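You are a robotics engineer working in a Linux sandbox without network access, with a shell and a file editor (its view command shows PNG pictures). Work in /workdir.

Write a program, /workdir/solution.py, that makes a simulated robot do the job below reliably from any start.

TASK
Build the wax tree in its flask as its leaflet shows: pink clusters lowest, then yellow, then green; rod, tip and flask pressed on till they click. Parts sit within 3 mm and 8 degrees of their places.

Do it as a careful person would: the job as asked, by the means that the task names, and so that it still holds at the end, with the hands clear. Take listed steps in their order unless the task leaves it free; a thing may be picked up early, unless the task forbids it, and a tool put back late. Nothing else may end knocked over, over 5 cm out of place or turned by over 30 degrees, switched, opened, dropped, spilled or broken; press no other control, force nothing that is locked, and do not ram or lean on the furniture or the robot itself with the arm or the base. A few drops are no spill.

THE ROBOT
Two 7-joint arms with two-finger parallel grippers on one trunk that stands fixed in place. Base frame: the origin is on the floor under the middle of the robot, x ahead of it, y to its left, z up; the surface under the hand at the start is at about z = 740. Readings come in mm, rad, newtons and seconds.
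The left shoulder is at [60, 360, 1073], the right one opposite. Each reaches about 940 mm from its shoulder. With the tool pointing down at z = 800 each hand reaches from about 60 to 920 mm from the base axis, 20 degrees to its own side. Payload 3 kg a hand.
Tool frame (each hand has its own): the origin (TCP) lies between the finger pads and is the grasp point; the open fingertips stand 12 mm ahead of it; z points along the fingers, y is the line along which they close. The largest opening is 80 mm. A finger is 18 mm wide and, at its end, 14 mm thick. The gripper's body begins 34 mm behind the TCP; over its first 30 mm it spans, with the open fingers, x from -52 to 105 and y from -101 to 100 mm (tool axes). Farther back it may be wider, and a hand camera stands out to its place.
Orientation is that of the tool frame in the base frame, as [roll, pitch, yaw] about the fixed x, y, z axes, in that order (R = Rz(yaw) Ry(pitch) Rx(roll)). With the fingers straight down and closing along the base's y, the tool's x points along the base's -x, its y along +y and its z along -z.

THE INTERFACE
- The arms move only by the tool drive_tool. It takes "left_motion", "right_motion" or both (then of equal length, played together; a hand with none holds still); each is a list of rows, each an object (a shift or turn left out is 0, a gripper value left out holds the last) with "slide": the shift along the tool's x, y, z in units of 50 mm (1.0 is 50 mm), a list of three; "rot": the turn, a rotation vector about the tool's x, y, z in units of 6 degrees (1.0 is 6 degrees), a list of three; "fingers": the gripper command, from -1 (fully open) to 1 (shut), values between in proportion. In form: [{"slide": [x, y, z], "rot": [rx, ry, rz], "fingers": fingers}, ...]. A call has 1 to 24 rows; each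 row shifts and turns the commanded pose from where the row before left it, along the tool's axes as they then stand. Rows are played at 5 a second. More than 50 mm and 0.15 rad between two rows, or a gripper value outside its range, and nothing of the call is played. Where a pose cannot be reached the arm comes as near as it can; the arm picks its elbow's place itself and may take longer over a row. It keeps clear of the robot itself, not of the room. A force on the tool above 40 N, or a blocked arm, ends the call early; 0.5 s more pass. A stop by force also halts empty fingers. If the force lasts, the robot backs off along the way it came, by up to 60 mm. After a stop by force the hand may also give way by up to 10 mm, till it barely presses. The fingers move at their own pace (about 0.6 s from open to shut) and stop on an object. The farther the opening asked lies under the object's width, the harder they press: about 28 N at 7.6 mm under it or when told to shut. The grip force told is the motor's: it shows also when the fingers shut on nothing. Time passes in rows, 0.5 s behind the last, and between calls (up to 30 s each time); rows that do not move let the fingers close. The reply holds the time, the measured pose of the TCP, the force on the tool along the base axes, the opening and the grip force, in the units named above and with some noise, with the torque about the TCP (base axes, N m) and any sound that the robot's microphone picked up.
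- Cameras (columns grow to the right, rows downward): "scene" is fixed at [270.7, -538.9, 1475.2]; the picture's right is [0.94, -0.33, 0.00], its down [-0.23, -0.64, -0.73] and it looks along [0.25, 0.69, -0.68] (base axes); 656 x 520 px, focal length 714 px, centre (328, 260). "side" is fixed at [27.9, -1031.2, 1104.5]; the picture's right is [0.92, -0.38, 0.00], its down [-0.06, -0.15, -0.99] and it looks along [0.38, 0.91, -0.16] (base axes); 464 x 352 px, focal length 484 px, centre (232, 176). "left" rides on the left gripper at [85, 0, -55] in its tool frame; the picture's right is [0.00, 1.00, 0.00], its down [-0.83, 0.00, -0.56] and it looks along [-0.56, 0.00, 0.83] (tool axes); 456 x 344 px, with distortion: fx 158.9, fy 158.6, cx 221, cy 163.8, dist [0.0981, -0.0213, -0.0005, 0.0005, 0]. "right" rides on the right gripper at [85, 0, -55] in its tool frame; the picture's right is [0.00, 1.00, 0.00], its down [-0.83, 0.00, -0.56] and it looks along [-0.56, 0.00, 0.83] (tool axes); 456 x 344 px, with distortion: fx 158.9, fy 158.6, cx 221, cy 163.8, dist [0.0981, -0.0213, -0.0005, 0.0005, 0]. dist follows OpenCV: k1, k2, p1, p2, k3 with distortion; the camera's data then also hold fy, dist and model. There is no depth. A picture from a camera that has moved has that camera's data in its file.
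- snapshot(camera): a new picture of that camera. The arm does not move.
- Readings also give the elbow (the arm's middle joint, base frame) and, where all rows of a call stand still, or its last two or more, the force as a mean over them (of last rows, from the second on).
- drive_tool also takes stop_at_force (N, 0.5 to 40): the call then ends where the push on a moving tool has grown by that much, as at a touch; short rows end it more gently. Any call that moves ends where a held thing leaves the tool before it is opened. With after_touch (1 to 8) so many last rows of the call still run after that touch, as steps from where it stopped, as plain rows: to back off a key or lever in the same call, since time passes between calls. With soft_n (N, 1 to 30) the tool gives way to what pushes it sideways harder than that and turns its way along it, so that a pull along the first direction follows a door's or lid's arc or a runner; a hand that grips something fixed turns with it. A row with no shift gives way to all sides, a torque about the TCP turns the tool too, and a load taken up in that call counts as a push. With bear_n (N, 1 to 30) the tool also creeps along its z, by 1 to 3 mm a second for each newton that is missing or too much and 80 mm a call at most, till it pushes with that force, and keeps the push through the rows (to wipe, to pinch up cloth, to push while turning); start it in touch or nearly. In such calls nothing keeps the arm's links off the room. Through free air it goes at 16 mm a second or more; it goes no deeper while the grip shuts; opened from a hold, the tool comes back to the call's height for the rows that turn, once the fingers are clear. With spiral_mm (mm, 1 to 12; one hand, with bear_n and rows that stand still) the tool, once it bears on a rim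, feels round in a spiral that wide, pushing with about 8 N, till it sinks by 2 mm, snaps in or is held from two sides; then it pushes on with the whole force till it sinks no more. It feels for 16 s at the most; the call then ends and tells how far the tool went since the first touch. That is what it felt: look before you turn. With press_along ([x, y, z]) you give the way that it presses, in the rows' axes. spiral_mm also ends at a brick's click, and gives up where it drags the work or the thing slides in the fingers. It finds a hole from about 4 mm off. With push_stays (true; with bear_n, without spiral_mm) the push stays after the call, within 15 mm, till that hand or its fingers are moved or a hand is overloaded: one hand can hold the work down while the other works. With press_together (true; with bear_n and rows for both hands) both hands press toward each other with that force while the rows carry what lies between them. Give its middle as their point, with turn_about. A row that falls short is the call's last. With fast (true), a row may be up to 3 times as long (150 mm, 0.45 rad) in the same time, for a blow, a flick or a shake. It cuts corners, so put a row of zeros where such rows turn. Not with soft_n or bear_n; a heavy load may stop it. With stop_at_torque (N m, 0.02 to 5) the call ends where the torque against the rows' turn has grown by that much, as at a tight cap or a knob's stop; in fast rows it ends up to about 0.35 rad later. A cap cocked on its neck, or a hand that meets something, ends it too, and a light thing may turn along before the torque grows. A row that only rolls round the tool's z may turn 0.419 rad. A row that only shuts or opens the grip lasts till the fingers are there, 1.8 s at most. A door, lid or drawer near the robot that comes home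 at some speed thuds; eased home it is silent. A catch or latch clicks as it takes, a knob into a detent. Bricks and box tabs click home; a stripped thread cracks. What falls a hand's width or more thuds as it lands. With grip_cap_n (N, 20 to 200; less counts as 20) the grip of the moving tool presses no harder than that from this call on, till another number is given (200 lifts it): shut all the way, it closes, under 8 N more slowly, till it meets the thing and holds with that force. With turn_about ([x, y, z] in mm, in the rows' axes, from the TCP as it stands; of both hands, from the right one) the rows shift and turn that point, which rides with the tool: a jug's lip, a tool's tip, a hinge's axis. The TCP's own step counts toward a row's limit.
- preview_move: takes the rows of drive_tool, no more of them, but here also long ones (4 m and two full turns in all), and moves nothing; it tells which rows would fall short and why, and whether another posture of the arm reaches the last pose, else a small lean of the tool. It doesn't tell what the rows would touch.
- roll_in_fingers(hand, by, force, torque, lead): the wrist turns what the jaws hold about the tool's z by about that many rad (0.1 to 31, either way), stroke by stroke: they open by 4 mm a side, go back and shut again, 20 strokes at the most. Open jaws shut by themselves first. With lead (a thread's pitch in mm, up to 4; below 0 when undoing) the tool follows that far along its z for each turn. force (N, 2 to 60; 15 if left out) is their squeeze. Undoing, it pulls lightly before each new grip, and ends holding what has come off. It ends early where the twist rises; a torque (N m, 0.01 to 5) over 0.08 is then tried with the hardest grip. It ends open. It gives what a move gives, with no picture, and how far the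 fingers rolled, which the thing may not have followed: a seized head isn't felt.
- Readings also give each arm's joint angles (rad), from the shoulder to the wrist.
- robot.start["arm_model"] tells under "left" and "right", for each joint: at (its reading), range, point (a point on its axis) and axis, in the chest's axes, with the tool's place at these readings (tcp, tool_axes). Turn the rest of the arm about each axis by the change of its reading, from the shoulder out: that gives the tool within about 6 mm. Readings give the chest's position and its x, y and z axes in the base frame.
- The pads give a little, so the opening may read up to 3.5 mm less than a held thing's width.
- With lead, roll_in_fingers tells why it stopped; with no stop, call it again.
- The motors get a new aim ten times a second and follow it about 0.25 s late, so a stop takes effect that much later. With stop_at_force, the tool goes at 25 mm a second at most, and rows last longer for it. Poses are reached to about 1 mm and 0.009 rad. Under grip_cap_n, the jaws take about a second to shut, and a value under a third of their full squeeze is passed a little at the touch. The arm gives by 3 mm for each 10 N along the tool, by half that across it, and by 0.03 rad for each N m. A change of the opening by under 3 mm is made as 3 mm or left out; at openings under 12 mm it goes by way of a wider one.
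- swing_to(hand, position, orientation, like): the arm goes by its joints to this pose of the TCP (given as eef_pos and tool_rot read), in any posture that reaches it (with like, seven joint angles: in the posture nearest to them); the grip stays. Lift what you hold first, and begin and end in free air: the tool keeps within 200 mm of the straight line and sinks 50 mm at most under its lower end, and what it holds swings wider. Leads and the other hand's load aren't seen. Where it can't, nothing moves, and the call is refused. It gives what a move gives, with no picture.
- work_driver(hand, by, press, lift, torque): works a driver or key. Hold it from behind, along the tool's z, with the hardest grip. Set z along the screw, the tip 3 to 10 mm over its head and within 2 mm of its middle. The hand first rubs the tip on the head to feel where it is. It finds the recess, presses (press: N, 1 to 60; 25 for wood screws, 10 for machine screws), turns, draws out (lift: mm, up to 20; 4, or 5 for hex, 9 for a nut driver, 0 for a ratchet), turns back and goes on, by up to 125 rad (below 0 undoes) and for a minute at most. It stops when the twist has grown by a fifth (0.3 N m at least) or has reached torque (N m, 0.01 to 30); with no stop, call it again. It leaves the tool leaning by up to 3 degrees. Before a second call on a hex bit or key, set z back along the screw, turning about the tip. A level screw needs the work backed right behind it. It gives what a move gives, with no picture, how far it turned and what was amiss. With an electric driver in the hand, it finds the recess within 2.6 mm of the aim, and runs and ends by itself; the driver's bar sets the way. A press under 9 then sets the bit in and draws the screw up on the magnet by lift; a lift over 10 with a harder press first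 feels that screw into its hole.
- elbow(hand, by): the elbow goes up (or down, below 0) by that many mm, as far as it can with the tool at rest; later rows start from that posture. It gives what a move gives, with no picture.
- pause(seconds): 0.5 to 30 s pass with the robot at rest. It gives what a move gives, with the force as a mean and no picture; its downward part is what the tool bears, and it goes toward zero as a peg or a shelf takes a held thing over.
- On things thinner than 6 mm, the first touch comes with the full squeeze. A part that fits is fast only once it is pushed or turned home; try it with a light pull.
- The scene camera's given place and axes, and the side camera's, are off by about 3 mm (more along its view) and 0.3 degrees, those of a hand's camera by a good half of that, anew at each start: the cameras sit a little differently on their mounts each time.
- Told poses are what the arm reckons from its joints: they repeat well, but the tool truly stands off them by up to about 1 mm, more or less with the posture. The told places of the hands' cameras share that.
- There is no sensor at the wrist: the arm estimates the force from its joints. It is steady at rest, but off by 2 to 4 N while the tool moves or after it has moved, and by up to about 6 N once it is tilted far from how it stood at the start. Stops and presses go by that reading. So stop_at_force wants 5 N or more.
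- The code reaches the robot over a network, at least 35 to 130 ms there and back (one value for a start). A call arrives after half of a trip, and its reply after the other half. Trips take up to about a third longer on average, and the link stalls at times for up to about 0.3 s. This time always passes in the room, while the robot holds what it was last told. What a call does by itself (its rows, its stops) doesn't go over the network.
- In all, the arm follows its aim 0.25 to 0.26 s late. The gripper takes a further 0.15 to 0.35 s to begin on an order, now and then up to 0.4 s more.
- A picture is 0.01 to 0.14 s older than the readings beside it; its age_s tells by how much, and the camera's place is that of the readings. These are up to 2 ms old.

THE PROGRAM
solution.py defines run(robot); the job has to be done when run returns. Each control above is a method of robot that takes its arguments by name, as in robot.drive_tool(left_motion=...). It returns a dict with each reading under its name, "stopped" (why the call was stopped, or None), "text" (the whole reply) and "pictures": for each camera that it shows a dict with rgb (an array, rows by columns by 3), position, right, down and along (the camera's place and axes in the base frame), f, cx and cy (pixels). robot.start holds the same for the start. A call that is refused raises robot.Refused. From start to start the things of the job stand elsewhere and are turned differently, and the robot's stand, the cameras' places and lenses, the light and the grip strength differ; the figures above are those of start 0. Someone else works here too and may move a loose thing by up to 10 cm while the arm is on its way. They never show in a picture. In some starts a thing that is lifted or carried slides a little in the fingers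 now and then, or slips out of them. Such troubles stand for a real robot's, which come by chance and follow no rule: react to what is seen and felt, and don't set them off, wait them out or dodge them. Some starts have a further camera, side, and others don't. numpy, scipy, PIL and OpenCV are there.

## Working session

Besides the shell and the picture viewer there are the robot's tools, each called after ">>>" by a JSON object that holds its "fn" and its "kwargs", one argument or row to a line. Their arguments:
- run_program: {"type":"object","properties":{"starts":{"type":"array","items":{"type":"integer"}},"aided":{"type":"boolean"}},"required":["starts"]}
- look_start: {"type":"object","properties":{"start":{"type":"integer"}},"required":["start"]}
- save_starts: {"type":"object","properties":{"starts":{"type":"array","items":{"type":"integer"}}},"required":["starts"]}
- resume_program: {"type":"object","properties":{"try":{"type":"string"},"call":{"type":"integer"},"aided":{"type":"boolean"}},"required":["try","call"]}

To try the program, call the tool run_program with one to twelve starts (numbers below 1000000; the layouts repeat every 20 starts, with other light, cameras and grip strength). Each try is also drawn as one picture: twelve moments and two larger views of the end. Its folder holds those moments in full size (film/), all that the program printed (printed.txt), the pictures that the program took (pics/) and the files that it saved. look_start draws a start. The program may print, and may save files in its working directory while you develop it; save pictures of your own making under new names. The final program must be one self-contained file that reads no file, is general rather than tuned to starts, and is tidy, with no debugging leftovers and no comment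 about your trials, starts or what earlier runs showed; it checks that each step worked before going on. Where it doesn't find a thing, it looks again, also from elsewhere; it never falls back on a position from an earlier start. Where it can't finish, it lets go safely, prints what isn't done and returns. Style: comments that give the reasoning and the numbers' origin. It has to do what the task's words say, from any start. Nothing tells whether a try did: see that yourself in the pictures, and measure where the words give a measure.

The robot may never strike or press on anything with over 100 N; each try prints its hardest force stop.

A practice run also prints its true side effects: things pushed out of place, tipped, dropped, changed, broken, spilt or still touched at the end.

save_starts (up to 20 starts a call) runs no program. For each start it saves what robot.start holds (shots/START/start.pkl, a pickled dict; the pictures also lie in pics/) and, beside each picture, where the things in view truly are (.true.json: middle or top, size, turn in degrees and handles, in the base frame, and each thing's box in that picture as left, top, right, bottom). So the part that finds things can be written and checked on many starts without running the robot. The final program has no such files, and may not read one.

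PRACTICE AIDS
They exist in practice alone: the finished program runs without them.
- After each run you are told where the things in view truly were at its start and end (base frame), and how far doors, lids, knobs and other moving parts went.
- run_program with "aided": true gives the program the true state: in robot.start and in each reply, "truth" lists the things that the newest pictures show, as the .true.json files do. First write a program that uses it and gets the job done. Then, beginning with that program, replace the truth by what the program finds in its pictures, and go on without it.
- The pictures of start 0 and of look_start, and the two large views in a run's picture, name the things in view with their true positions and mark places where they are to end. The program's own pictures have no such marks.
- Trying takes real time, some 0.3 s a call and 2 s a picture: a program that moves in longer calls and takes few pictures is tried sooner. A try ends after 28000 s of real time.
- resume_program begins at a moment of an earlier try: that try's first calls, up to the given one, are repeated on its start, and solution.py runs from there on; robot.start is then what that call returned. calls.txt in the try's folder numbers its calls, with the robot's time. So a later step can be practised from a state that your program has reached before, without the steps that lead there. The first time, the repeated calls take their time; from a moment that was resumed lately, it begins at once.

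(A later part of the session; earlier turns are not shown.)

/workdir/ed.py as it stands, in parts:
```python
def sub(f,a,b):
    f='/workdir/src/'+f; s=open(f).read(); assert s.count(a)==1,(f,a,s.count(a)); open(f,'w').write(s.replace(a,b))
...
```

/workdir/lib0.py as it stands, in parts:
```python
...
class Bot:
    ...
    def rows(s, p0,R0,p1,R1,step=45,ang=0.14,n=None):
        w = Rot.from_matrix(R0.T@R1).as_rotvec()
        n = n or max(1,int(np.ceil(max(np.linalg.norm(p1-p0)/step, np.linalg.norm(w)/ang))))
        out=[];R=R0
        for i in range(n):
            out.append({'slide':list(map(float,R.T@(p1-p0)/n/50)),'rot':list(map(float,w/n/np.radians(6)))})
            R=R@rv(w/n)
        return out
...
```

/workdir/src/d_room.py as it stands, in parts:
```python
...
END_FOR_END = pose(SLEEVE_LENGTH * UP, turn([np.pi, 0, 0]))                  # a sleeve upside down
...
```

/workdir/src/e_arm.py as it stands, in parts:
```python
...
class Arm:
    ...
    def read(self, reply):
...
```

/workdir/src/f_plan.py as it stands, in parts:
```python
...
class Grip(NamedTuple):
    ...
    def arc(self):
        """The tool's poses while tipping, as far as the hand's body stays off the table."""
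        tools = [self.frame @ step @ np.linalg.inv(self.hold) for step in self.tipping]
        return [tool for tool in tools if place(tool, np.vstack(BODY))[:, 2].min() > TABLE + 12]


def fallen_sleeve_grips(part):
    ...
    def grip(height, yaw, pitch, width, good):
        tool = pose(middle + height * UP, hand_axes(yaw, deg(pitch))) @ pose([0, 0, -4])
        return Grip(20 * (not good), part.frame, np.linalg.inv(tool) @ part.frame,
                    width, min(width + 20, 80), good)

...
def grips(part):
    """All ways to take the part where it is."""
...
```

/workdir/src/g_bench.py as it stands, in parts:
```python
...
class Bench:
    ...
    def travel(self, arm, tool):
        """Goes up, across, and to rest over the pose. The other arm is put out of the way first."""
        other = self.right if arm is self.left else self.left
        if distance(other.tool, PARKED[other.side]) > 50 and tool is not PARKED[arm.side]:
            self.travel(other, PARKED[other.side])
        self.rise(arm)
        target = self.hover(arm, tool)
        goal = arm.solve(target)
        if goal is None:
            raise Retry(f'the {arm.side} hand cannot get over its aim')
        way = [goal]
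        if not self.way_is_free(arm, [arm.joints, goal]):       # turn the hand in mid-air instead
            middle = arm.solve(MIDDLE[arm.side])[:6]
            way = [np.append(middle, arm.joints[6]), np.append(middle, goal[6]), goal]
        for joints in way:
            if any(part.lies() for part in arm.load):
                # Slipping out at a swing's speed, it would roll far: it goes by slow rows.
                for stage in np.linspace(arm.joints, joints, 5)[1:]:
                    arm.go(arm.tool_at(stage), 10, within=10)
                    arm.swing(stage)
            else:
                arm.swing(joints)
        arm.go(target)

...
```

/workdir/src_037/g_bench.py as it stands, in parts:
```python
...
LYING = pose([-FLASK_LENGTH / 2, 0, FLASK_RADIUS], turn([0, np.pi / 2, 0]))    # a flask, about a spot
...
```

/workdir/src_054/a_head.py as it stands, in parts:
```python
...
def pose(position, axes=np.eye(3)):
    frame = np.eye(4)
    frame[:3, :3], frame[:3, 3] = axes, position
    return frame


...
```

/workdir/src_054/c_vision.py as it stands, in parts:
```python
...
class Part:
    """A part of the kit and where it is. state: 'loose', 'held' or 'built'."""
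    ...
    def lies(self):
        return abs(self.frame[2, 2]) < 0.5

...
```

```bash
cd /workdir; awk -F'[][ ]' '$2>=133 && $2<=260' runs/059_start1006/log.txt | grep -v "slide 0 20.0 \[[-0-9.]*, [-0-9.]*, [-0-9.]*\] \[-\?0\.., -\?0\.., -\?0\..\]" | cut -c1-150 | head -90
```

```text
[137 1175s]   meas sleeve loose xyw ov 0.99 d [ 0.1 -0.   0. ] rot [-0.  -0.  -0.2] err 0.3 -0.2 32.2 yaw 0.0 tilt 90
[141 1182s]    slide 1 20.0 [-0.2, 0.3, -85.9] [0.2, -0.1, 1.2] 0.1
[142 1182s]   meas sleeve loose xyw ov 0.99 d [0.  0.2 0. ] rot [-0.   0.   0.1] err 0.3 -0.1 32.2 yaw 0.0 tilt 90
[143 1183s]    slide 1 20.0 [0.2, 0.0, -4.8] [0.3, -0.5, -0.7] 0.5
[144 1184s]    slide 1 20.0 [0.3, -0.5, -0.7] [-0.1, 0.3, 0.4] 0.1
[145 1186s]    slide 1 20.0 [-0.1, 0.3, -45.8] [0.1, 0.2, -0.2] 0.1
[146 1188s]   holds 41.0 5.2 True
[147 1189s]    slide 0 8 [0.0, 0.0, 25.0] [0.0, -0.3, 1.2] 0.1
[148 1191s]    slide 0 30 [0.0, 0.0, 138.2] [0.4, -0.2, 0.1] 0.0
[149 1193s]    slide 0 10 [4.2, 20.6, 0.2] [-0.7, 0.3, -0.4] 0.1
[151 1195s]    slide 0 10 [-2.0, 8.0, 1.6] [0.6, -0.1, 0.3] 0.3
[153 1198s]    slide 0 10 [-9.0, -4.5, 1.2] [-0.4, 0.1, -0.0] 0.2
[155 1200s]    slide 0 10 [-21.1, -13.8, -2.5] [0.5, -0.0, 0.5] 0.4
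[158 1202s]   INHAND sleeve [ 1.2  0.6 -0.2] tilt 90 40.9 5.2
[159 1208s]    slide 1 20.0 [-0.9, 0.3, -132.3] [0.7, -0.0, 0.2] 0.3
[160 1212s]    slide 1 2 [0.7, -0.0, -33.8] [0.8, -0.2, -1.4] 0.3
[160 1212s] RELEASE sleeve loose tcp [666.9 189.8 773.7] grip 40.7 4.0
[162 1215s]    slide 0 10 [0.0, 0.0, 30.0] [3.1, 0.6, 4.4] 0.2
[163 1216s]    slide 0 10 [3.1, 0.6, 4.4] [0.5, 0.0, -0.3] 0.2
[164 1218s]    slide 0 30 [0.0, 0.0, 131.6] [0.3, -0.1, 0.5] 0.4
put 165 [([701.0, 200.0, 773.0], -165.0, 90)] 79.7 0.0
[165 1218s] PICK left sleeve [669.2 190.2 772.2] cost 0 w 64.4 z [0.11, -0.41, -0.91]
Retry 168 the sleeve is not where it should be
[195 1256s] SURVEY 13 missing [] left 530.0 ceil 882.0 882.0
[195 1256s] PICK left sleeve [701.7 200.1 772.2] cost 20 w 64.4 z [0.0, 0.0, -1.0]
[198 1262s]   meas sleeve loose xyw ov 0.99 d [-0.7 -1.2  0. ] rot [ 0.   0.  -0.5] err 0.2 -1.1 41.2 yaw 0.0 tilt 90
[202 1269s]    slide 1 20.0 [-0.0, 0.0, -85.6] [-0.0, 0.4, 0.2] 0.4
[203 1269s]   meas sleeve loose xyw ov 0.98 d [ 0.4 -0.6  0. ] rot [ 0.   0.  -0.1] err 0.6 -1.7 41.2 yaw 0.0 tilt 90
[204 1270s]    slide 1 20.0 [0.4, -0.2, -5.8] [0.1, 0.5, -0.3] 0.4
[205 1272s]    slide 1 20.0 [0.1, 0.5, -46.5] [-0.3, -0.8, 0.1] 0.2
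[206 1273s]    slide 1 20.0 [-0.3, -0.8, 0.1] [0.5, -0.1, -0.2] 0.2
[207 1276s] STOP drive_tool row 1 (left hand): the held thing left the tool [701.6, 198.6, 776.8] [-0.8, -0.7, 1.6] 
[208 1276s]   holds 40.3 5.5 True
[209 1278s]    slide 0 8 [0.0, 0.0, 25.0] [-0.1, 0.7, 0.8] 0.0
[210 1280s]    slide 0 30 [0.0, 0.0, 137.8] [0.5, -0.9, -0.6] 0.0
[211 1281s]    slide 0 10 [-3.0, 2.9, -0.0] [-0.8, 0.7, -0.3] 0.1
[213 1282s]    slide 0 10 [-2.9, 2.6, -0.3] [0.3, 0.1, -0.1] 0.2
[215 1284s]    slide 0 10 [-2.5, 3.0, -0.2] [-0.7, 0.3, 0.3] 0.1
[217 1286s]    slide 0 10 [-3.4, 3.2, 0.1] [0.8, -0.3, -0.2] 0.1
[220 1288s]   INHAND sleeve [ 2.1 -0.2  0.3] tilt 90 40.3 5.5
[221 1294s]    slide 1 20.0 [-0.7, -0.0, -131.1] [0.3, -0.4, -0.4] 0.4
[222 1298s] STOP drive_tool row 18 (left hand): changed by as much as was asked [689.6, 210.6, 776.8] [-0.8, -1.8, -0.7] 
[222 1298s]    slide 1 2 [0.3, -0.4, -34.4] [0.4, -0.3, -3.8] 0.1
[222 1298s] RELEASE sleeve loose tcp [689.6 210.6 776.8] grip 40.5 5.6
[224 1300s]    slide 0 10 [0.0, 0.0, 30.0] [0.4, -0.4, -0.1] 0.0
[225 1302s]    slide 0 30 [0.0, 0.0, 107.1] [-0.3, 0.5, -0.2] 0.0
put 226 [([689.0, 212.0, 773.0], -165.0, 90)] 79.9 0.1
[226 1302s] PICK left sleeve [689.7 210.3 772.2] cost 0 w 64.4 z [0.11, -0.41, -0.91]
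[229 1304s]   meas sleeve loose xyw ov 0.99 d [-0.1  1.   0. ] rot [-0.   0.   0.4] err 0.4 -0.7 40.2 yaw 0.0 tilt 90
[233 1312s]    slide 1 20.0 [-0.0, 0.1, -85.4] [-0.4, 0.6, -0.4] 0.1
ends 234 [-0.3  1.   0. ] 0.954 0.942
[234 1312s]   meas sleeve loose xyw ov 0.95 d [ 0.1 -0.3  0. ] rot [ 0. -0.  0.] err 0.5 -0.9 40.2 yaw 0.0 tilt 90
[235 1313s]    slide 1 20.0 [-0.4, 0.4, -6.4] [0.4, -0.1, 0.1] 0.4
[236 1316s]    slide 1 20.0 [0.4, -0.1, -49.2] [-0.5, -0.2, 0.2] 0.2
[237 1317s] STOP drive_tool row 1 (left hand): the held thing left the tool [689.3, 213.2, 776.8] [-0.7, -0.1, 2.4] 
[238 1318s]   holds 39.6 5.2 True
[239 1319s]    slide 0 12 [2.5, -9.9, 4.0] [-0.1, -0.3, -0.0] 0.2
[240 1320s]    slide 0 12 [2.8, -10.7, 1.2] [-0.2, 0.2, -0.0] 0.4
[241 1322s]    slide 0 12 [2.6, -10.0, -1.6] [0.4, 0.2, -0.3] 0.5
[242 1323s]    slide 0 12 [3.0, -9.3, -4.7] [-0.4, 0.6, 0.1] 0.4
[243 1324s]    slide 0 12 [1.9, -7.4, -6.9] [-0.3, -0.7, 0.2] 0.3
[244 1326s]    slide 1 2 [0.0, 0.0, -5.0] [-0.3, 1.9, -1.9] 0.2
[244 1326s] RELEASE sleeve loose tcp [702.8 164.  765.7] grip 39.8 5.8
[246 1328s]    slide 0 10 [0.0, 0.0, 30.0] [0.3, 0.0, -0.4] 0.1
[247 1330s]    slide 0 30 [0.0, 0.0, 122.6] [-0.2, -0.2, -0.1] 0.1
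tipped 248 [([701.0, 167.0, 757.0], 123.0, 0)] 79.7 0.0
[248 1330s] PICK left sleeve [702.6 163.6 757. ] cost 0 w 5.0 z [-0.0, 0.0, -1.0]
[253 1340s]   meas sleeve loose xy ov 0.96 d [-1.2  3.6  0. ] rot [0. 0. 0.] err 0.4 0.2 0.0 yaw 0.0 tilt 0
[257 1355s]    slide 1 20.0 [-0.0, 0.6, -115.2] [-0.2, -0.1, -0.7] 0.2
ends 258 [ 0. -0.  1.] 0.950 0.879
[258 1355s]   meas sleeve loose xyz ov 0.95 d [-0.2 -0.4  0.6] rot [0. 0. 0.] err 0.2 -0.2 0.6 yaw 0.0 tilt 0
[259 1356s]    slide 1 20.0 [-0.4, -0.5, -6.7] [0.2, 0.1, -0.2] 0.2
[260 1358s]    slide 1 20.0 [0.2, 0.1, -25.2] [-0.3, -0.3, 0.6] 0.2
```

```bash
cd /workdir; cat > p_tmp.py <<'E'
from ed import *
sub('f_plan.py',"@ pose([0, 0, -4])","@ pose([0, 0, -6])")
sub('g_bench.py',"""            if any(part.lies() for part in arm.load):
                # Slipping out at a swing's speed, it would roll far: it goes by slow rows.
""","""            if arm.load:
                # Lost at a swing's speed, a part would tumble and roll far: it goes by slow rows.
""")
E
python3 p_tmp.py; python3 - <<'E'
exec(open('/workdir/tb.py').read())
p=Part('sleeve',pose([600,100,740])@END_FOR_END)
print([len(g.arc()) for g in list(grips(p))[:4]], [len(g.arc()) for g in grips(Part('sleeve',pose([600,100,740])@LYING['sleeve']))], [len(g.arc()) for g in grips(Part('flask',pose([600,100,740])@LYING['flask'])) if g.tipping])
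E
./mk.sh dev
```

```text
[0, 5, 0, 5] [0, 0, 5, 0, 0] [6, 6, 6, 6, 6, 6, 6, 6, 6, 6, 6, 6, 6, 6, 6, 6, 6, 6, 6, 6, 6, 6, 6, 6, 6, 6, 6, 6, 6, 6]
```

>>> {"fn": "run_program", "kwargs": {
  "starts": [1006,1008,1001,1009,29,43,72,204,211,219,346,41],
  "aided": true
}}

```text
start 1006: the program ran to its end; ended at 1358 s after 916 calls; force stops 0; side effects: none; picture: runs/060_start1006/film.png
truly, at the start (base frame, mm): sprue base middle [514.0, -51.0, 748.0], turned -122.0 degrees; bead cluster middle [799.0, 232.0, 746.0], turned -118.0 degrees; bead cluster middle [503.0, 46.0, 746.0], turned -137.0 degrees; disc cluster middle [492.0, 261.0, 746.0], turned 123.0 degrees; disc cluster middle [642.0, 26.0, 746.0], turned -57.0 degrees; earring cluster middle [828.0, 171.0, 746.0], turned -175.0 degrees; earring cluster middle [610.0, 153.0, 746.0], turned -51.0 degrees; earring cluster middle [721.0, 381.0, 746.0], turned 164.0 degrees; earring cluster middle [597.0, 305.0, 746.0], turned 21.0 degrees; flask sleeve middle [648.0, -65.0, 757.0], turned -34.0 degrees; sprue rod middle [755.0, 20.0, 805.0], turned -90.0 degrees; wax tip middle [743.0, 201.0, 747.0], turned -24.0 degrees; casting flask middle [790.0, -120.0, 770.0], turned 11.0 degrees; end plate middle [608.0, -280.0, 753.0], turned -90.0 degrees; hatch panel middle [740.0, -263.0, 786.0], turned 180.0 degrees; barrel panel middle [740.0, -305.0, 786.0], turned 0.0 degrees
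truly, at the end (base frame, mm): sprue base middle [516.0, -51.0, 748.0], turned -122.0 degrees; bead cluster middle [516.0, -51.0, 766.0], turned 150.0 degrees; disc cluster middle [516.0, -51.0, 787.0], turned -30.0 degrees; disc cluster middle [516.0, -51.0, 798.0], turned 60.0 degrees; earring cluster middle [516.0, -52.0, 832.0], turned 150.0 degrees; earring cluster middle [516.0, -51.0, 821.0], turned 57.0 degrees; flask sleeve middle [517.0, -51.0, 877.0], turned -35.0 degrees; sprue rod middle [516.0, -51.0, 802.0], turned -90.0 degrees; wax tip middle [516.0, -51.0, 857.0], turned -24.0 degrees; casting flask middle [516.0, -51.0, 809.0], turned 37.0 degrees; end plate middle [608.0, -280.0, 753.0], turned -90.0 degrees; hatch panel middle [740.0, -263.0, 786.0], turned 180.0 degrees; barrel panel middle [740.0, -305.0, 786.0], turned 0.0 degrees; barrel panel middle [740.0, -343.0, 786.0], turned 0.0 degrees; shaft spacer middle [575.0, -398.0, 751.0], turned -90.0 degrees; bearing bush middle [508.0, -425.0, 748.0], turned -90.0 degrees
Step 12 (flask): stopped in row 5 (left hand): the held thing left the tool; the commanded pose is now the measured one.
ends 881 [0. 0. 1.] 0.962 0.895
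The tree stands in its flask.
yaws [0, 0, 0, 0, 0, -3, 0, 0] tilts [0, 0, 0, 0, 0, 0, 0, 0]
rod z746 t0 d0 tip z849 t0 d0 flask z746 t0 d0 sleeve z860 t0 d1
[916 1358s] cpu 23

start 1008: the program ran to its end; ended at 1703 s after 1060 calls; force stops 0; side effects: none; picture: runs/060_start1008/film.png
truly, at the start (base frame, mm): sprue base middle [511.0, -74.0, 748.0], turned -82.0 degrees; bead cluster middle [290.0, 242.0, 746.0], turned 103.0 degrees; bead cluster middle [563.0, 142.0, 746.0], turned 57.0 degrees; disc cluster middle [457.0, 246.0, 746.0], turned -36.0 degrees; disc cluster middle [544.0, 401.0, 746.0], turned -165.0 degrees; earring cluster middle [627.0, 35.0, 746.0], turned -153.0 degrees; earring cluster middle [650.0, 132.0, 746.0], turned 9.0 degrees; earring cluster middle [382.0, 222.0, 746.0], turned -128.0 degrees; earring cluster middle [576.0, 311.0, 746.0], turned -64.0 degrees; flask sleeve middle [461.0, 165.0, 757.0], turned 3.0 degrees; sprue rod middle [555.0, 20.0, 805.0], turned -90.0 degrees; wax tip middle [583.0, -113.0, 747.0], turned 41.0 degrees; casting flask middle [336.0, -111.0, 770.0], turned -162.0 degrees; hatch panel middle [540.0, -263.0, 786.0], turned 180.0 degrees; barrel panel middle [540.0, -305.0, 786.0], turned 0.0 degrees; barrel panel middle [540.0, -343.0, 786.0], turned 0.0 degrees
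truly, at the end (base frame, mm): sprue base middle [330.0, 70.0, 748.0], turned -81.0 degrees; bead cluster middle [330.0, 70.0, 776.0], turned -114.0 degrees; bead cluster middle [330.0, 70.0, 766.0], turned -24.0 degrees; disc cluster middle [330.0, 70.0, 798.0], turned 66.0 degrees; disc cluster middle [330.0, 70.0, 787.0], turned -24.0 degrees; earring cluster middle [330.0, 70.0, 832.0], turned 155.0 degrees; earring cluster middle [330.0, 70.0, 843.0], turned -117.0 degrees; earring cluster middle [330.0, 70.0, 821.0], turned 65.0 degrees; earring cluster middle [330.0, 70.0, 810.0], turned -24.0 degrees; flask sleeve middle [330.0, 70.0, 877.0], turned 1.0 degrees; sprue rod middle [330.0, 70.0, 802.0], turned -108.0 degrees; wax tip middle [330.0, 70.0, 857.0], turned 42.0 degrees; casting flask middle [330.0, 70.0, 809.0], turned 12.0 degrees; bearing bush middle [308.0, -425.0, 748.0], turned -90.0 degrees; contact ring middle [365.0, -454.0, 746.0], turned -90.0 degrees; shaft spacer middle [375.0, -398.0, 751.0], turned -90.0 degrees
Step 1 (base): stopped in row 5 (left hand): the held thing left the tool; the commanded pose is now the measured one.
Step 2 (rod): stopped in row 6 (left hand): the held thing left the tool; the commanded pose is now the measured one.
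Step 12 (flask): the left hand stays 102 mm short of its aim.
spiral at 1003 [329.7, 70.6, 855.4]  it sank and bears again, or is held from
ends 1026 [0. 0. 1.] 0.956 0.886
The tree stands in its flask.
yaws [0, 0, 0, 0, 0, -1, -1, -3] tilts [0, 0, 0, 0, 0, 0, 0, 0]
rod z746 t0 d0 tip z849 t0 d0 flask z746 t180 d0 sleeve z860 t0 d0
[1060 1702s] cpu 41

start 1001: the program ran to its end; ended at 1119 s after 785 calls; force stops 0; side effects: none; picture: runs/060_start1001/film.png
truly, at the start (base frame, mm): sprue base middle [734.0, 231.0, 748.0], turned 81.0 degrees; bead cluster middle [745.0, 124.0, 746.0], turned -64.0 degrees; bead cluster middle [649.0, 152.0, 746.0], turned 2.0 degrees; disc cluster middle [592.0, 388.0, 746.0], turned 114.0 degrees; disc cluster middle [851.0, 326.0, 746.0], turned -56.0 degrees; earring cluster middle [566.0, 129.0, 746.0], turned 56.0 degrees; earring cluster middle [559.0, 239.0, 746.0], turned 94.0 degrees; earring cluster middle [622.0, 307.0, 746.0], turned 101.0 degrees; earring cluster middle [583.0, 7.0, 746.0], turned 119.0 degrees; flask sleeve middle [626.0, -125.0, 757.0], turned 75.0 degrees; sprue rod middle [755.0, 20.0, 805.0], turned -90.0 degrees; wax tip middle [630.0, 94.0, 747.0], turned 17.0 degrees; casting flask middle [795.0, -117.0, 770.0], turned -92.0 degrees; hatch panel middle [740.0, -263.0, 786.0], turned 180.0 degrees; barrel panel middle [740.0, -305.0, 786.0], turned 0.0 degrees; end plate middle [608.0, -280.0, 753.0], turned -90.0 degrees
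truly, at the end (base frame, mm): sprue base middle [670.0, 231.0, 748.0], turned 111.0 degrees; bead cluster middle [670.0, 231.0, 776.0], turned 104.0 degrees; bead cluster middle [670.0, 231.0, 766.0], turned 14.0 degrees; disc cluster middle [670.0, 231.0, 787.0], turned -166.0 degrees; disc cluster middle [670.0, 231.0, 798.0], turned -76.0 degrees; earring cluster middle [670.0, 231.0, 821.0], turned 105.0 degrees; earring cluster middle [670.0, 231.0, 810.0], turned 14.0 degrees; earring cluster middle [670.0, 231.0, 843.0], turned 104.0 degrees; earring cluster middle [670.0, 231.0, 832.0], turned -166.0 degrees; flask sleeve middle [669.0, 231.0, 877.0], turned 45.0 degrees; sprue rod middle [670.0, 231.0, 802.0], turned -90.0 degrees; wax tip middle [670.0, 231.0, 857.0], turned 16.0 degrees; casting flask middle [670.0, 231.0, 809.0], turned 45.0 degrees; wax tree leaflet middle [1012.0, 148.0, 873.0], turned -90.0 degrees; bearing bush middle [508.0, -425.0, 748.0], turned -90.0 degrees
Step 12 (flask): stopped in row 8 (right hand): the held thing left the tool; the commanded pose is now the measured one.
spiral at 725 [670.7, 230.8, 856.3]  it sank and bears again, or is held from
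ends 752 [0. 0. 1.] 0.960 0.889
The tree stands in its flask.
yaws [0, 0, 0, 0, 0, 1, 0, 0] tilts [0, 0, 0, 0, 0, 0, 0, 0]
rod z746 t0 d0 tip z849 t0 d0 flask z746 t180 d0 sleeve z860 t0 d1
[785 1119s] cpu 23

start 1009: the program ran to its end; ended at 1570 s after 1067 calls; force stops 0; side effects: none; picture: runs/060_start1009/film.png
truly, at the start (base frame, mm): sprue base middle [481.0, 395.0, 748.0], turned -138.0 degrees; bead cluster middle [637.0, 85.0, 746.0], turned -88.0 degrees; bead cluster middle [640.0, 232.0, 746.0], turned -92.0 degrees; disc cluster middle [324.0, 89.0, 746.0], turned -75.0 degrees; disc cluster middle [317.0, -31.0, 746.0], turned -43.0 degrees; earring cluster middle [618.0, 304.0, 746.0], turned -165.0 degrees; earring cluster middle [433.0, 225.0, 746.0], turned 42.0 degrees; earring cluster middle [455.0, -23.0, 746.0], turned -27.0 degrees; earring cluster middle [394.0, 100.0, 746.0], turned -47.0 degrees; flask sleeve middle [548.0, 153.0, 757.0], turned -24.0 degrees; sprue rod middle [555.0, 20.0, 805.0], turned -90.0 degrees; wax tip middle [656.0, 13.0, 747.0], turned -133.0 degrees; casting flask middle [623.0, -91.0, 770.0], turned 52.0 degrees; wax tree leaflet middle [800.0, 147.0, 873.0], turned -89.0 degrees; hatch panel middle [540.0, -263.0, 786.0], turned 180.0 degrees; barrel panel middle [540.0, -305.0, 786.0], turned 0.0 degrees
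truly, at the end (base frame, mm): sprue base middle [489.0, 331.0, 748.0], turned -138.0 degrees; bead cluster middle [490.0, 330.0, 776.0], turned -1.0 degrees; bead cluster middle [490.0, 330.0, 766.0], turned -92.0 degrees; disc cluster middle [490.0, 331.0, 787.0], turned 88.0 degrees; disc cluster middle [489.0, 331.0, 798.0], turned -2.0 degrees; earring cluster middle [490.0, 331.0, 843.0], turned 179.0 degrees; earring cluster middle [490.0, 331.0, 832.0], turned 88.0 degrees; earring cluster middle [490.0, 331.0, 810.0], turned 88.0 degrees; earring cluster middle [489.0, 331.0, 821.0], turned -2.0 degrees; flask sleeve middle [490.0, 330.0, 877.0], turned -25.0 degrees; sprue rod middle [489.0, 331.0, 802.0], turned -90.0 degrees; wax tip middle [489.0, 331.0, 857.0], turned 153.0 degrees; casting flask middle [489.0, 331.0, 809.0], turned 8.0 degrees; wax tree leaflet middle [800.0, 147.0, 873.0], turned -89.0 degrees; bearing bush middle [308.0, -425.0, 748.0], turned -90.0 degrees; contact ring middle [365.0, -454.0, 746.0], turned -90.0 degrees
Step 12 (flask): stopped in row 4 (left hand): the held thing left the tool; the commanded pose is now the measured one.
Step 12 (flask): stopped in row 5 (left hand): the held thing left the tool; the commanded pose is now the measured one.
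Step 12 (flask): stopped in row 4 (left hand): the held thing left the tool; the commanded pose is now the measured one.
spiral at 1007 [490.6, 331.6, 856.9]  it sank and bears again, or is held from
ends 1034 [0. 0. 1.] 0.959 0.891
The tree stands in its flask.
yaws [0, 1, 0, 0, 0, 0, 0, 1] tilts [0, 0, 0, 0, 0, 0, 0, 0]
rod z746 t0 d0 tip z849 t0 d0 flask z746 t180 d0 sleeve z860 t0 d1
[1067 1570s] cpu 34

start 29: the program ran to its end; ended at 1462 s after 968 calls; force stops 0; side effects: none; picture: runs/060_start29/film.png
truly, at the start (base frame, mm): sprue base middle [481.0, 395.0, 748.0], turned -138.0 degrees; bead cluster middle [637.0, 85.0, 746.0], turned -88.0 degrees; bead cluster middle [640.0, 232.0, 746.0], turned -92.0 degrees; disc cluster middle [324.0, 89.0, 746.0], turned -75.0 degrees; disc cluster middle [317.0, -31.0, 746.0], turned -43.0 degrees; earring cluster middle [618.0, 304.0, 746.0], turned -165.0 degrees; earring cluster middle [433.0, 225.0, 746.0], turned 42.0 degrees; earring cluster middle [455.0, -23.0, 746.0], turned -27.0 degrees; earring cluster middle [394.0, 100.0, 746.0], turned -47.0 degrees; flask sleeve middle [548.0, 153.0, 757.0], turned -24.0 degrees; sprue rod middle [555.0, 20.0, 805.0], turned -90.0 degrees; wax tip middle [656.0, 13.0, 747.0], turned -133.0 degrees; casting flask middle [623.0, -91.0, 770.0], turned 52.0 degrees; hatch panel middle [540.0, -263.0, 786.0], turned 180.0 degrees; wax tree leaflet middle [800.0, 147.0, 873.0], turned -89.0 degrees; barrel panel middle [540.0, -305.0, 786.0], turned 0.0 degrees
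truly, at the end (base frame, mm): sprue base middle [489.0, 329.0, 748.0], turned -147.0 degrees; bead cluster middle [489.0, 329.0, 776.0], turned -180.0 degrees; bead cluster middle [489.0, 329.0, 766.0], turned -90.0 degrees; disc cluster middle [489.0, 329.0, 798.0], turned -2.0 degrees; disc cluster middle [489.0, 329.0, 787.0], turned 90.0 degrees; earring cluster middle [489.0, 329.0, 843.0], turned 180.0 degrees; earring cluster middle [489.0, 329.0, 832.0], turned 90.0 degrees; earring cluster middle [489.0, 329.0, 821.0], turned 0.0 degrees; earring cluster middle [489.0, 329.0, 810.0], turned 90.0 degrees; flask sleeve middle [489.0, 328.0, 877.0], turned -22.0 degrees; sprue rod middle [489.0, 329.0, 802.0], turned -90.0 degrees; wax tip middle [489.0, 329.0, 857.0], turned 152.0 degrees; casting flask middle [489.0, 329.0, 809.0], turned 30.0 degrees; wax tree leaflet middle [800.0, 147.0, 873.0], turned -89.0 degrees; bearing bush middle [308.0, -425.0, 748.0], turned -90.0 degrees; contact ring middle [365.0, -454.0, 746.0], turned -90.0 degrees
Step 1 (base): stopped in row 2 (left hand): the held thing left the tool; the commanded pose is now the measured one.
slid green 2 at 532
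slid green 2 at 667
ends 879 [0. 0. 1.] 0.959 0.897
Step 13 (sleeve): stopped in row 4 (left hand): the held thing left the tool; the commanded pose is now the measured one.
ends 935 [0. 0. 1.] 0.959 0.890
The tree stands in its flask.
yaws [0, 0, 0, -2, 0, 0, 0, 0] tilts [0, 0, 0, 0, 0, 0, 0, 0]
rod z746 t0 d0 tip z849 t0 d0 flask z746 t180 d0 sleeve z860 t0 d1
[968 1462s] cpu 31

start 43: the program ran to its end; ended at 1322 s after 880 calls; force stops 0; side effects: none; picture: runs/060_start43/film.png
truly, at the start (base frame, mm): sprue base middle [386.0, 56.0, 748.0], turned 145.0 degrees; bead cluster middle [423.0, 467.0, 746.0], turned -52.0 degrees; bead cluster middle [369.0, 273.0, 746.0], turned 162.0 degrees; disc cluster middle [445.0, 153.0, 746.0], turned 41.0 degrees; disc cluster middle [605.0, 54.0, 746.0], turned -107.0 degrees; earring cluster middle [593.0, 365.0, 746.0], turned 178.0 degrees; earring cluster middle [539.0, 210.0, 746.0], turned 20.0 degrees; earring cluster middle [601.0, 442.0, 746.0], turned -137.0 degrees; earring cluster middle [660.0, 300.0, 746.0], turned 134.0 degrees; flask sleeve middle [497.0, 23.0, 757.0], turned -8.0 degrees; sprue rod middle [605.0, 120.0, 805.0], turned -90.0 degrees; wax tip middle [546.0, 136.0, 747.0], turned -83.0 degrees; casting flask middle [659.0, -57.0, 770.0], turned 26.0 degrees; hatch panel middle [590.0, -163.0, 786.0], turned 180.0 degrees; barrel panel middle [590.0, -205.0, 786.0], turned 0.0 degrees; barrel panel middle [590.0, -243.0, 786.0], turned 0.0 degrees
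truly, at the end (base frame, mm): sprue base middle [471.0, 349.0, 748.0], turned 144.0 degrees; bead cluster middle [472.0, 350.0, 766.0], turned 0.0 degrees; bead cluster middle [472.0, 350.0, 776.0], turned -90.0 degrees; disc cluster middle [472.0, 350.0, 787.0], turned 0.0 degrees; disc cluster middle [472.0, 350.0, 798.0], turned -90.0 degrees; earring cluster middle [472.0, 349.0, 843.0], turned 90.0 degrees; earring cluster middle [472.0, 349.0, 821.0], turned 90.0 degrees; earring cluster middle [472.0, 349.0, 810.0], turned -178.0 degrees; earring cluster middle [472.0, 349.0, 832.0], turned 180.0 degrees; flask sleeve middle [471.0, 349.0, 877.0], turned -11.0 degrees; sprue rod middle [471.0, 349.0, 802.0], turned -90.0 degrees; wax tip middle [471.0, 349.0, 857.0], turned 7.0 degrees; casting flask middle [471.0, 349.0, 809.0], turned 45.0 degrees; wax tree leaflet middle [831.0, 273.0, 873.0], turned -95.0 degrees; bearing bush middle [358.0, -325.0, 748.0], turned -90.0 degrees; contact ring middle [415.0, -354.0, 746.0], turned -90.0 degrees
Step 12 (flask): stopped in row 4 (left hand): the held thing left the tool; the commanded pose is now the measured one.
spiral at 819 [472.4, 349.6, 857.3]  it sank and bears again, or is held from
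ends 846 [0. 0. 1.] 0.953 0.883
The tree stands in its flask.
yaws [0, 0, 0, 0, 2, 0, 0, 0] tilts [0, 0, 0, 0, 0, 0, 0, 0]
rod z746 t0 d0 tip z849 t0 d0 flask z746 t180 d0 sleeve z860 t0 d0
[880 1322s] cpu 28

start 72: the program ran to its end; ended at 1026 s after 720 calls; force stops 0; side effects: none; picture: runs/060_start72/film.png
truly, at the start (base frame, mm): sprue base middle [624.0, 96.0, 748.0], turned -173.0 degrees; bead cluster middle [472.0, 226.0, 746.0], turned 40.0 degrees; bead cluster middle [511.0, 121.0, 746.0], turned 0.0 degrees; disc cluster middle [533.0, 24.0, 746.0], turned 90.0 degrees; disc cluster middle [507.0, 304.0, 746.0], turned -93.0 degrees; earring cluster middle [558.0, 250.0, 746.0], turned -106.0 degrees; earring cluster middle [623.0, 260.0, 746.0], turned -60.0 degrees; earring cluster middle [423.0, 309.0, 746.0], turned -91.0 degrees; earring cluster middle [427.0, 113.0, 746.0], turned -32.0 degrees; flask sleeve middle [441.0, -78.0, 757.0], turned -95.0 degrees; sprue rod middle [655.0, 20.0, 805.0], turned -90.0 degrees; wax tip middle [552.0, -72.0, 747.0], turned 170.0 degrees; casting flask middle [722.0, -69.0, 770.0], turned -126.0 degrees; hatch panel middle [640.0, -263.0, 786.0], turned 180.0 degrees; barrel panel middle [640.0, -305.0, 786.0], turned 0.0 degrees; barrel panel middle [640.0, -343.0, 786.0], turned 0.0 degrees
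truly, at the end (base frame, mm): sprue base middle [570.0, 169.0, 748.0], turned -172.0 degrees; bead cluster middle [570.0, 169.0, 766.0], turned 45.0 degrees; bead cluster middle [570.0, 168.0, 776.0], turned -44.0 degrees; disc cluster middle [570.0, 169.0, 798.0], turned 136.0 degrees; disc cluster middle [570.0, 169.0, 787.0], turned 46.0 degrees; earring cluster middle [570.0, 169.0, 843.0], turned -43.0 degrees; earring cluster middle [570.0, 169.0, 821.0], turned 135.0 degrees; earring cluster middle [570.0, 169.0, 810.0], turned 46.0 degrees; earring cluster middle [570.0, 169.0, 832.0], turned 46.0 degrees; flask sleeve middle [571.0, 168.0, 877.0], turned -97.0 degrees; sprue rod middle [570.0, 169.0, 802.0], turned -90.0 degrees; wax tip middle [570.0, 169.0, 857.0], turned 170.0 degrees; casting flask middle [570.0, 169.0, 809.0], turned -135.0 degrees; wax tree leaflet middle [834.0, 230.0, 873.0], turned -92.0 degrees; bearing bush middle [408.0, -425.0, 748.0], turned -90.0 degrees; contact ring middle [465.0, -454.0, 746.0], turned -90.0 degrees
ends 688 [0. 0. 1.] 0.962 0.896
The tree stands in its flask.
yaws [0, 1, 1, 1, 1, 0, 1, 2] tilts [0, 0, 0, 0, 0, 0, 0, 0]
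rod z746 t0 d0 tip z849 t0 d0 flask z746 t0 d0 sleeve z860 t0 d1
[720 1026s] cpu 19

start 204: the program ran to its end; ended at 1250 s after 809 calls; force stops 0; side effects: none; picture: runs/060_start204/film.png
truly, at the start (base frame, mm): sprue base middle [722.0, 251.0, 748.0], turned -166.0 degrees; bead cluster middle [566.0, 416.0, 746.0], turned 173.0 degrees; bead cluster middle [646.0, 162.0, 746.0], turned -151.0 degrees; disc cluster middle [598.0, 86.0, 746.0], turned -42.0 degrees; disc cluster middle [385.0, 266.0, 746.0], turned -99.0 degrees; earring cluster middle [648.0, 346.0, 746.0], turned 40.0 degrees; earring cluster middle [562.0, 232.0, 746.0], turned 144.0 degrees; earring cluster middle [522.0, -2.0, 746.0], turned -1.0 degrees; earring cluster middle [413.0, 116.0, 746.0], turned -90.0 degrees; flask sleeve middle [439.0, -84.0, 757.0], turned -154.0 degrees; sprue rod middle [655.0, 20.0, 805.0], turned -90.0 degrees; wax tip middle [517.0, 163.0, 747.0], turned -144.0 degrees; casting flask middle [643.0, -125.0, 770.0], turned 148.0 degrees; hatch panel middle [640.0, -263.0, 786.0], turned 180.0 degrees; barrel panel middle [640.0, -305.0, 786.0], turned 0.0 degrees; barrel panel middle [640.0, -343.0, 786.0], turned 0.0 degrees
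truly, at the end (base frame, mm): sprue base middle [491.0, 330.0, 748.0], turned -166.0 degrees; bead cluster middle [491.0, 330.0, 766.0], turned 180.0 degrees; bead cluster middle [490.0, 330.0, 776.0], turned -91.0 degrees; disc cluster middle [490.0, 330.0, 787.0], turned -1.0 degrees; disc cluster middle [490.0, 330.0, 798.0], turned 88.0 degrees; earring cluster middle [491.0, 330.0, 832.0], turned -179.0 degrees; earring cluster middle [491.0, 330.0, 843.0], turned -91.0 degrees; earring cluster middle [491.0, 330.0, 821.0], turned 89.0 degrees; flask sleeve middle [491.0, 330.0, 877.0], turned -155.0 degrees; sprue rod middle [491.0, 330.0, 802.0], turned -90.0 degrees; wax tip middle [491.0, 330.0, 857.0], turned -144.0 degrees; casting flask middle [491.0, 330.0, 809.0], turned 75.0 degrees; bearing bush middle [408.0, -425.0, 748.0], turned -90.0 degrees; contact ring middle [465.0, -454.0, 746.0], turned -90.0 degrees; shaft spacer middle [475.0, -398.0, 751.0], turned -90.0 degrees
ends 711 [0. 0. 1.] 0.951 0.880
Step 13 (sleeve): stopped in row 13 (left hand): the held thing left the tool; the commanded pose is now the measured one.
ends 771 [0. 0. 1.] 0.949 0.877
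The tree stands in its flask.
yaws [0, -1, -1, -2, 0, -1, 1, -1] tilts [0, 0, 0, 0, 0, 0, 0, 0]
rod z746 t0 d0 tip z849 t0 d0 flask z746 t0 d0 sleeve z860 t0 d0
[809 1250s] cpu 20

start 211: the program ran to its end; ended at 1417 s after 904 calls; force stops 0; side effects: none; picture: runs/060_start211/film.png
truly, at the start (base frame, mm): sprue base middle [531.0, 119.0, 748.0], turned -96.0 degrees; bead cluster middle [384.0, 354.0, 746.0], turned 180.0 degrees; bead cluster middle [329.0, 227.0, 746.0], turned -106.0 degrees; disc cluster middle [448.0, 121.0, 746.0], turned 143.0 degrees; disc cluster middle [653.0, 9.0, 746.0], turned -169.0 degrees; earring cluster middle [480.0, -1.0, 746.0], turned 68.0 degrees; earring cluster middle [342.0, 149.0, 746.0], turned -75.0 degrees; earring cluster middle [306.0, 317.0, 746.0], turned 144.0 degrees; earring cluster middle [418.0, 247.0, 746.0], turned 52.0 degrees; flask sleeve middle [636.0, -136.0, 757.0], turned -105.0 degrees; sprue rod middle [555.0, 20.0, 805.0], turned -90.0 degrees; wax tip middle [554.0, 205.0, 747.0], turned -162.0 degrees; casting flask middle [638.0, 179.0, 770.0], turned 65.0 degrees; hatch panel middle [540.0, -263.0, 786.0], turned 180.0 degrees; barrel panel middle [540.0, -305.0, 786.0], turned 0.0 degrees; barrel panel middle [540.0, -343.0, 786.0], turned 0.0 degrees
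truly, at the end (base frame, mm): sprue base middle [330.0, -90.0, 748.0], turned -111.0 degrees; bead cluster middle [330.0, -90.0, 766.0], turned 135.0 degrees; disc cluster middle [330.0, -90.0, 787.0], turned -45.0 degrees; disc cluster middle [330.0, -90.0, 798.0], turned 45.0 degrees; earring cluster middle [330.0, -90.0, 832.0], turned -45.0 degrees; earring cluster middle [330.0, -90.0, 821.0], turned 47.0 degrees; earring cluster middle [330.0, -90.0, 843.0], turned -135.0 degrees; earring cluster middle [330.0, -90.0, 810.0], turned -45.0 degrees; flask sleeve middle [330.0, -90.0, 877.0], turned -107.0 degrees; sprue rod middle [330.0, -90.0, 802.0], turned -90.0 degrees; wax tip middle [330.0, -90.0, 857.0], turned -162.0 degrees; casting flask middle [330.0, -90.0, 809.0], turned -165.0 degrees; end plate middle [408.0, -280.0, 753.0], turned -90.0 degrees; hatch panel middle [540.0, -263.0, 786.0], turned 180.0 degrees; barrel panel middle [540.0, -305.0, 786.0], turned 0.0 degrees; barrel panel middle [540.0, -343.0, 786.0], turned 0.0 degrees
Step 2 (rod): stopped in row 4 (left hand): the held thing left the tool; the commanded pose is now the measured one.
ends 870 [0. 0. 1.] 0.952 0.881
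The tree stands in its flask.
yaws [0, 0, 0, 0, 0, 2, 0, 0] tilts [0, 0, 0, 0, 0, 0, 0, 0]
rod z746 t0 d0 tip z849 t0 d0 flask z746 t0 d0 sleeve z860 t0 d0
[904 1418s] cpu 26

start 219: the program ran to its end; ended at 624 s after 427 calls; force stops 0; side effects: none; picture: runs/060_start219/film.png
truly, at the start (base frame, mm): sprue base middle [643.0, 397.0, 748.0], turned 40.0 degrees; bead cluster middle [655.0, -15.0, 746.0], turned -7.0 degrees; bead cluster middle [764.0, 363.0, 746.0], turned 84.0 degrees; disc cluster middle [529.0, 375.0, 746.0], turned 83.0 degrees; disc cluster middle [774.0, 120.0, 746.0], turned -144.0 degrees; earring cluster middle [572.0, 197.0, 746.0], turned 36.0 degrees; earring cluster middle [552.0, 106.0, 746.0], turned -119.0 degrees; earring cluster middle [497.0, 208.0, 746.0], turned -173.0 degrees; earring cluster middle [651.0, 206.0, 746.0], turned -160.0 degrees; flask sleeve middle [616.0, -112.0, 757.0], turned 78.0 degrees; sprue rod middle [755.0, 20.0, 805.0], turned -90.0 degrees; wax tip middle [640.0, 95.0, 747.0], turned 78.0 degrees; casting flask middle [782.0, -113.0, 770.0], turned -19.0 degrees; end plate middle [608.0, -280.0, 753.0], turned -90.0 degrees
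truly, at the end (base frame, mm): sprue base middle [650.0, 330.0, 748.0], turned 40.0 degrees; bead cluster middle [655.0, -15.0, 746.0], turned -7.0 degrees; bead cluster middle [764.0, 363.0, 746.0], turned 84.0 degrees; disc cluster middle [529.0, 375.0, 746.0], turned 83.0 degrees; disc cluster middle [774.0, 120.0, 746.0], turned -144.0 degrees; earring cluster middle [572.0, 197.0, 746.0], turned 36.0 degrees; earring cluster middle [552.0, 106.0, 746.0], turned -119.0 degrees; earring cluster middle [497.0, 208.0, 746.0], turned -173.0 degrees; earring cluster middle [651.0, 206.0, 746.0], turned -160.0 degrees; flask sleeve middle [616.0, -112.0, 757.0], turned 78.0 degrees; sprue rod middle [711.0, 240.0, 796.0], turned -90.0 degrees; wax tip middle [640.0, 95.0, 747.0], turned 78.0 degrees; casting flask middle [782.0, -113.0, 770.0], turned -19.0 degrees; wax tree leaflet middle [998.0, 123.0, 873.0], turned -94.0 degrees; bearing bush middle [508.0, -425.0, 748.0], turned -90.0 degrees
Step 2 (rod): stopped in row 8 (left hand): the held thing left the tool; the commanded pose is now the measured one.
Step 2 (rod): the rod is not where it should be.
Step 2 (rod): the rod is not where it should be.
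Step 2 (rod): the rod is not where it should be.
Step 2 (rod): the rod is not where it should be.
Step 2 (rod): the rod is not where it should be.
Step 2 (rod): the rod is not where it should be.
Step 2 (rod): the rod is not where it should be.
Not done: rod, pink, pink, yellow, yellow, green, green, green, green, tip, flask, sleeve; the rod could not be put in its place.

[427 624s] cpu 62

start 346: the program ran to its end; ended at 1108 s after 753 calls; force stops 0; side effects: none; picture: runs/060_start346/film.png
truly, at the start (base frame, mm): sprue base middle [514.0, -51.0, 748.0], turned -122.0 degrees; bead cluster middle [799.0, 232.0, 746.0], turned -118.0 degrees; bead cluster middle [503.0, 46.0, 746.0], turned -137.0 degrees; disc cluster middle [492.0, 261.0, 746.0], turned 123.0 degrees; disc cluster middle [642.0, 26.0, 746.0], turned -57.0 degrees; earring cluster middle [828.0, 171.0, 746.0], turned -175.0 degrees; earring cluster middle [610.0, 153.0, 746.0], turned -51.0 degrees; earring cluster middle [721.0, 381.0, 746.0], turned 164.0 degrees; earring cluster middle [597.0, 305.0, 746.0], turned 21.0 degrees; flask sleeve middle [648.0, -64.0, 757.0], turned -34.0 degrees; sprue rod middle [755.0, 20.0, 805.0], turned -90.0 degrees; wax tip middle [743.0, 202.0, 747.0], turned -24.0 degrees; casting flask middle [790.0, -120.0, 770.0], turned 11.0 degrees; end plate middle [608.0, -280.0, 753.0], turned -90.0 degrees; hatch panel middle [740.0, -263.0, 786.0], turned 180.0 degrees; barrel panel middle [740.0, -305.0, 786.0], turned 0.0 degrees
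truly, at the end (base frame, mm): sprue base middle [515.0, -51.0, 748.0], turned -122.0 degrees; bead cluster middle [514.0, -51.0, 776.0], turned -120.0 degrees; bead cluster middle [515.0, -51.0, 766.0], turned 150.0 degrees; disc cluster middle [515.0, -51.0, 787.0], turned -31.0 degrees; disc cluster middle [515.0, -51.0, 798.0], turned 59.0 degrees; earring cluster middle [515.0, -51.0, 843.0], turned 60.0 degrees; earring cluster middle [515.0, -51.0, 832.0], turned 150.0 degrees; earring cluster middle [514.0, -51.0, 810.0], turned -31.0 degrees; earring cluster middle [515.0, -51.0, 821.0], turned 59.0 degrees; flask sleeve middle [514.0, -51.0, 877.0], turned -35.0 degrees; sprue rod middle [515.0, -51.0, 802.0], turned -90.0 degrees; wax tip middle [515.0, -51.0, 857.0], turned -24.0 degrees; casting flask middle [515.0, -51.0, 809.0], turned 177.0 degrees; end plate middle [608.0, -280.0, 753.0], turned -90.0 degrees; hatch panel middle [740.0, -263.0, 786.0], turned 180.0 degrees; barrel panel middle [740.0, -305.0, 786.0], turned 0.0 degrees
ends 719 [0. 0. 1.] 0.962 0.896
The tree stands in its flask.
yaws [0, 0, -1, -1, -1, -1, 0, 0] tilts [0, 0, 0, 0, 0, 0, 0, 0]
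rod z746 t0 d0 tip z849 t0 d0 flask z746 t0 d0 sleeve z860 t0 d1
[753 1108s] cpu 18

start 41: the program ran to its end; ended at 1269 s after 894 calls; force stops 0; side effects: none; picture: runs/060_start41/film.png
truly, at the start (base frame, mm): sprue base middle [734.0, 231.0, 748.0], turned 81.0 degrees; bead cluster middle [745.0, 124.0, 746.0], turned -64.0 degrees; bead cluster middle [649.0, 152.0, 746.0], turned 2.0 degrees; disc cluster middle [592.0, 388.0, 746.0], turned 114.0 degrees; disc cluster middle [851.0, 326.0, 746.0], turned -56.0 degrees; earring cluster middle [566.0, 129.0, 746.0], turned 56.0 degrees; earring cluster middle [559.0, 239.0, 746.0], turned 94.0 degrees; earring cluster middle [622.0, 307.0, 746.0], turned 101.0 degrees; earring cluster middle [583.0, 7.0, 746.0], turned 119.0 degrees; flask sleeve middle [626.0, -125.0, 757.0], turned 75.0 degrees; sprue rod middle [755.0, 20.0, 805.0], turned -90.0 degrees; wax tip middle [630.0, 94.0, 747.0], turned 17.0 degrees; casting flask middle [795.0, -117.0, 770.0], turned -92.0 degrees; end plate middle [608.0, -280.0, 753.0], turned -90.0 degrees; hatch panel middle [740.0, -263.0, 786.0], turned 180.0 degrees; barrel panel middle [740.0, -305.0, 786.0], turned 0.0 degrees
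truly, at the end (base frame, mm): sprue base middle [671.0, 231.0, 748.0], turned 111.0 degrees; bead cluster middle [671.0, 231.0, 776.0], turned 89.0 degrees; bead cluster middle [671.0, 231.0, 766.0], turned -1.0 degrees; disc cluster middle [671.0, 231.0, 798.0], turned -91.0 degrees; disc cluster middle [671.0, 231.0, 787.0], turned -1.0 degrees; earring cluster middle [671.0, 231.0, 821.0], turned -91.0 degrees; earring cluster middle [671.0, 231.0, 810.0], turned 179.0 degrees; earring cluster middle [671.0, 231.0, 843.0], turned 88.0 degrees; earring cluster middle [671.0, 231.0, 832.0], turned 180.0 degrees; flask sleeve middle [671.0, 232.0, 877.0], turned 44.0 degrees; sprue rod middle [671.0, 231.0, 802.0], turned -90.0 degrees; wax tip middle [671.0, 231.0, 857.0], turned 16.0 degrees; casting flask middle [671.0, 231.0, 809.0], turned 31.0 degrees; wax tree leaflet middle [1012.0, 148.0, 873.0], turned -90.0 degrees; bearing bush middle [508.0, -425.0, 748.0], turned -90.0 degrees
Step 1 (base): the base is not where it should be.
Step 12 (flask): stopped in row 4 (left hand): the held thing left the tool; the commanded pose is now the measured one.
ends 862 [0. 0. 1.] 0.954 0.886
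The tree stands in its flask.
yaws [0, 0, 0, 0, 0, 0, 1, -1] tilts [0, 0, 0, 0, 0, 0, 0, 0]
rod z746 t0 d0 tip z849 t0 d0 flask z746 t180 d0 sleeve z860 t0 d1
[894 1269s] cpu 31
```

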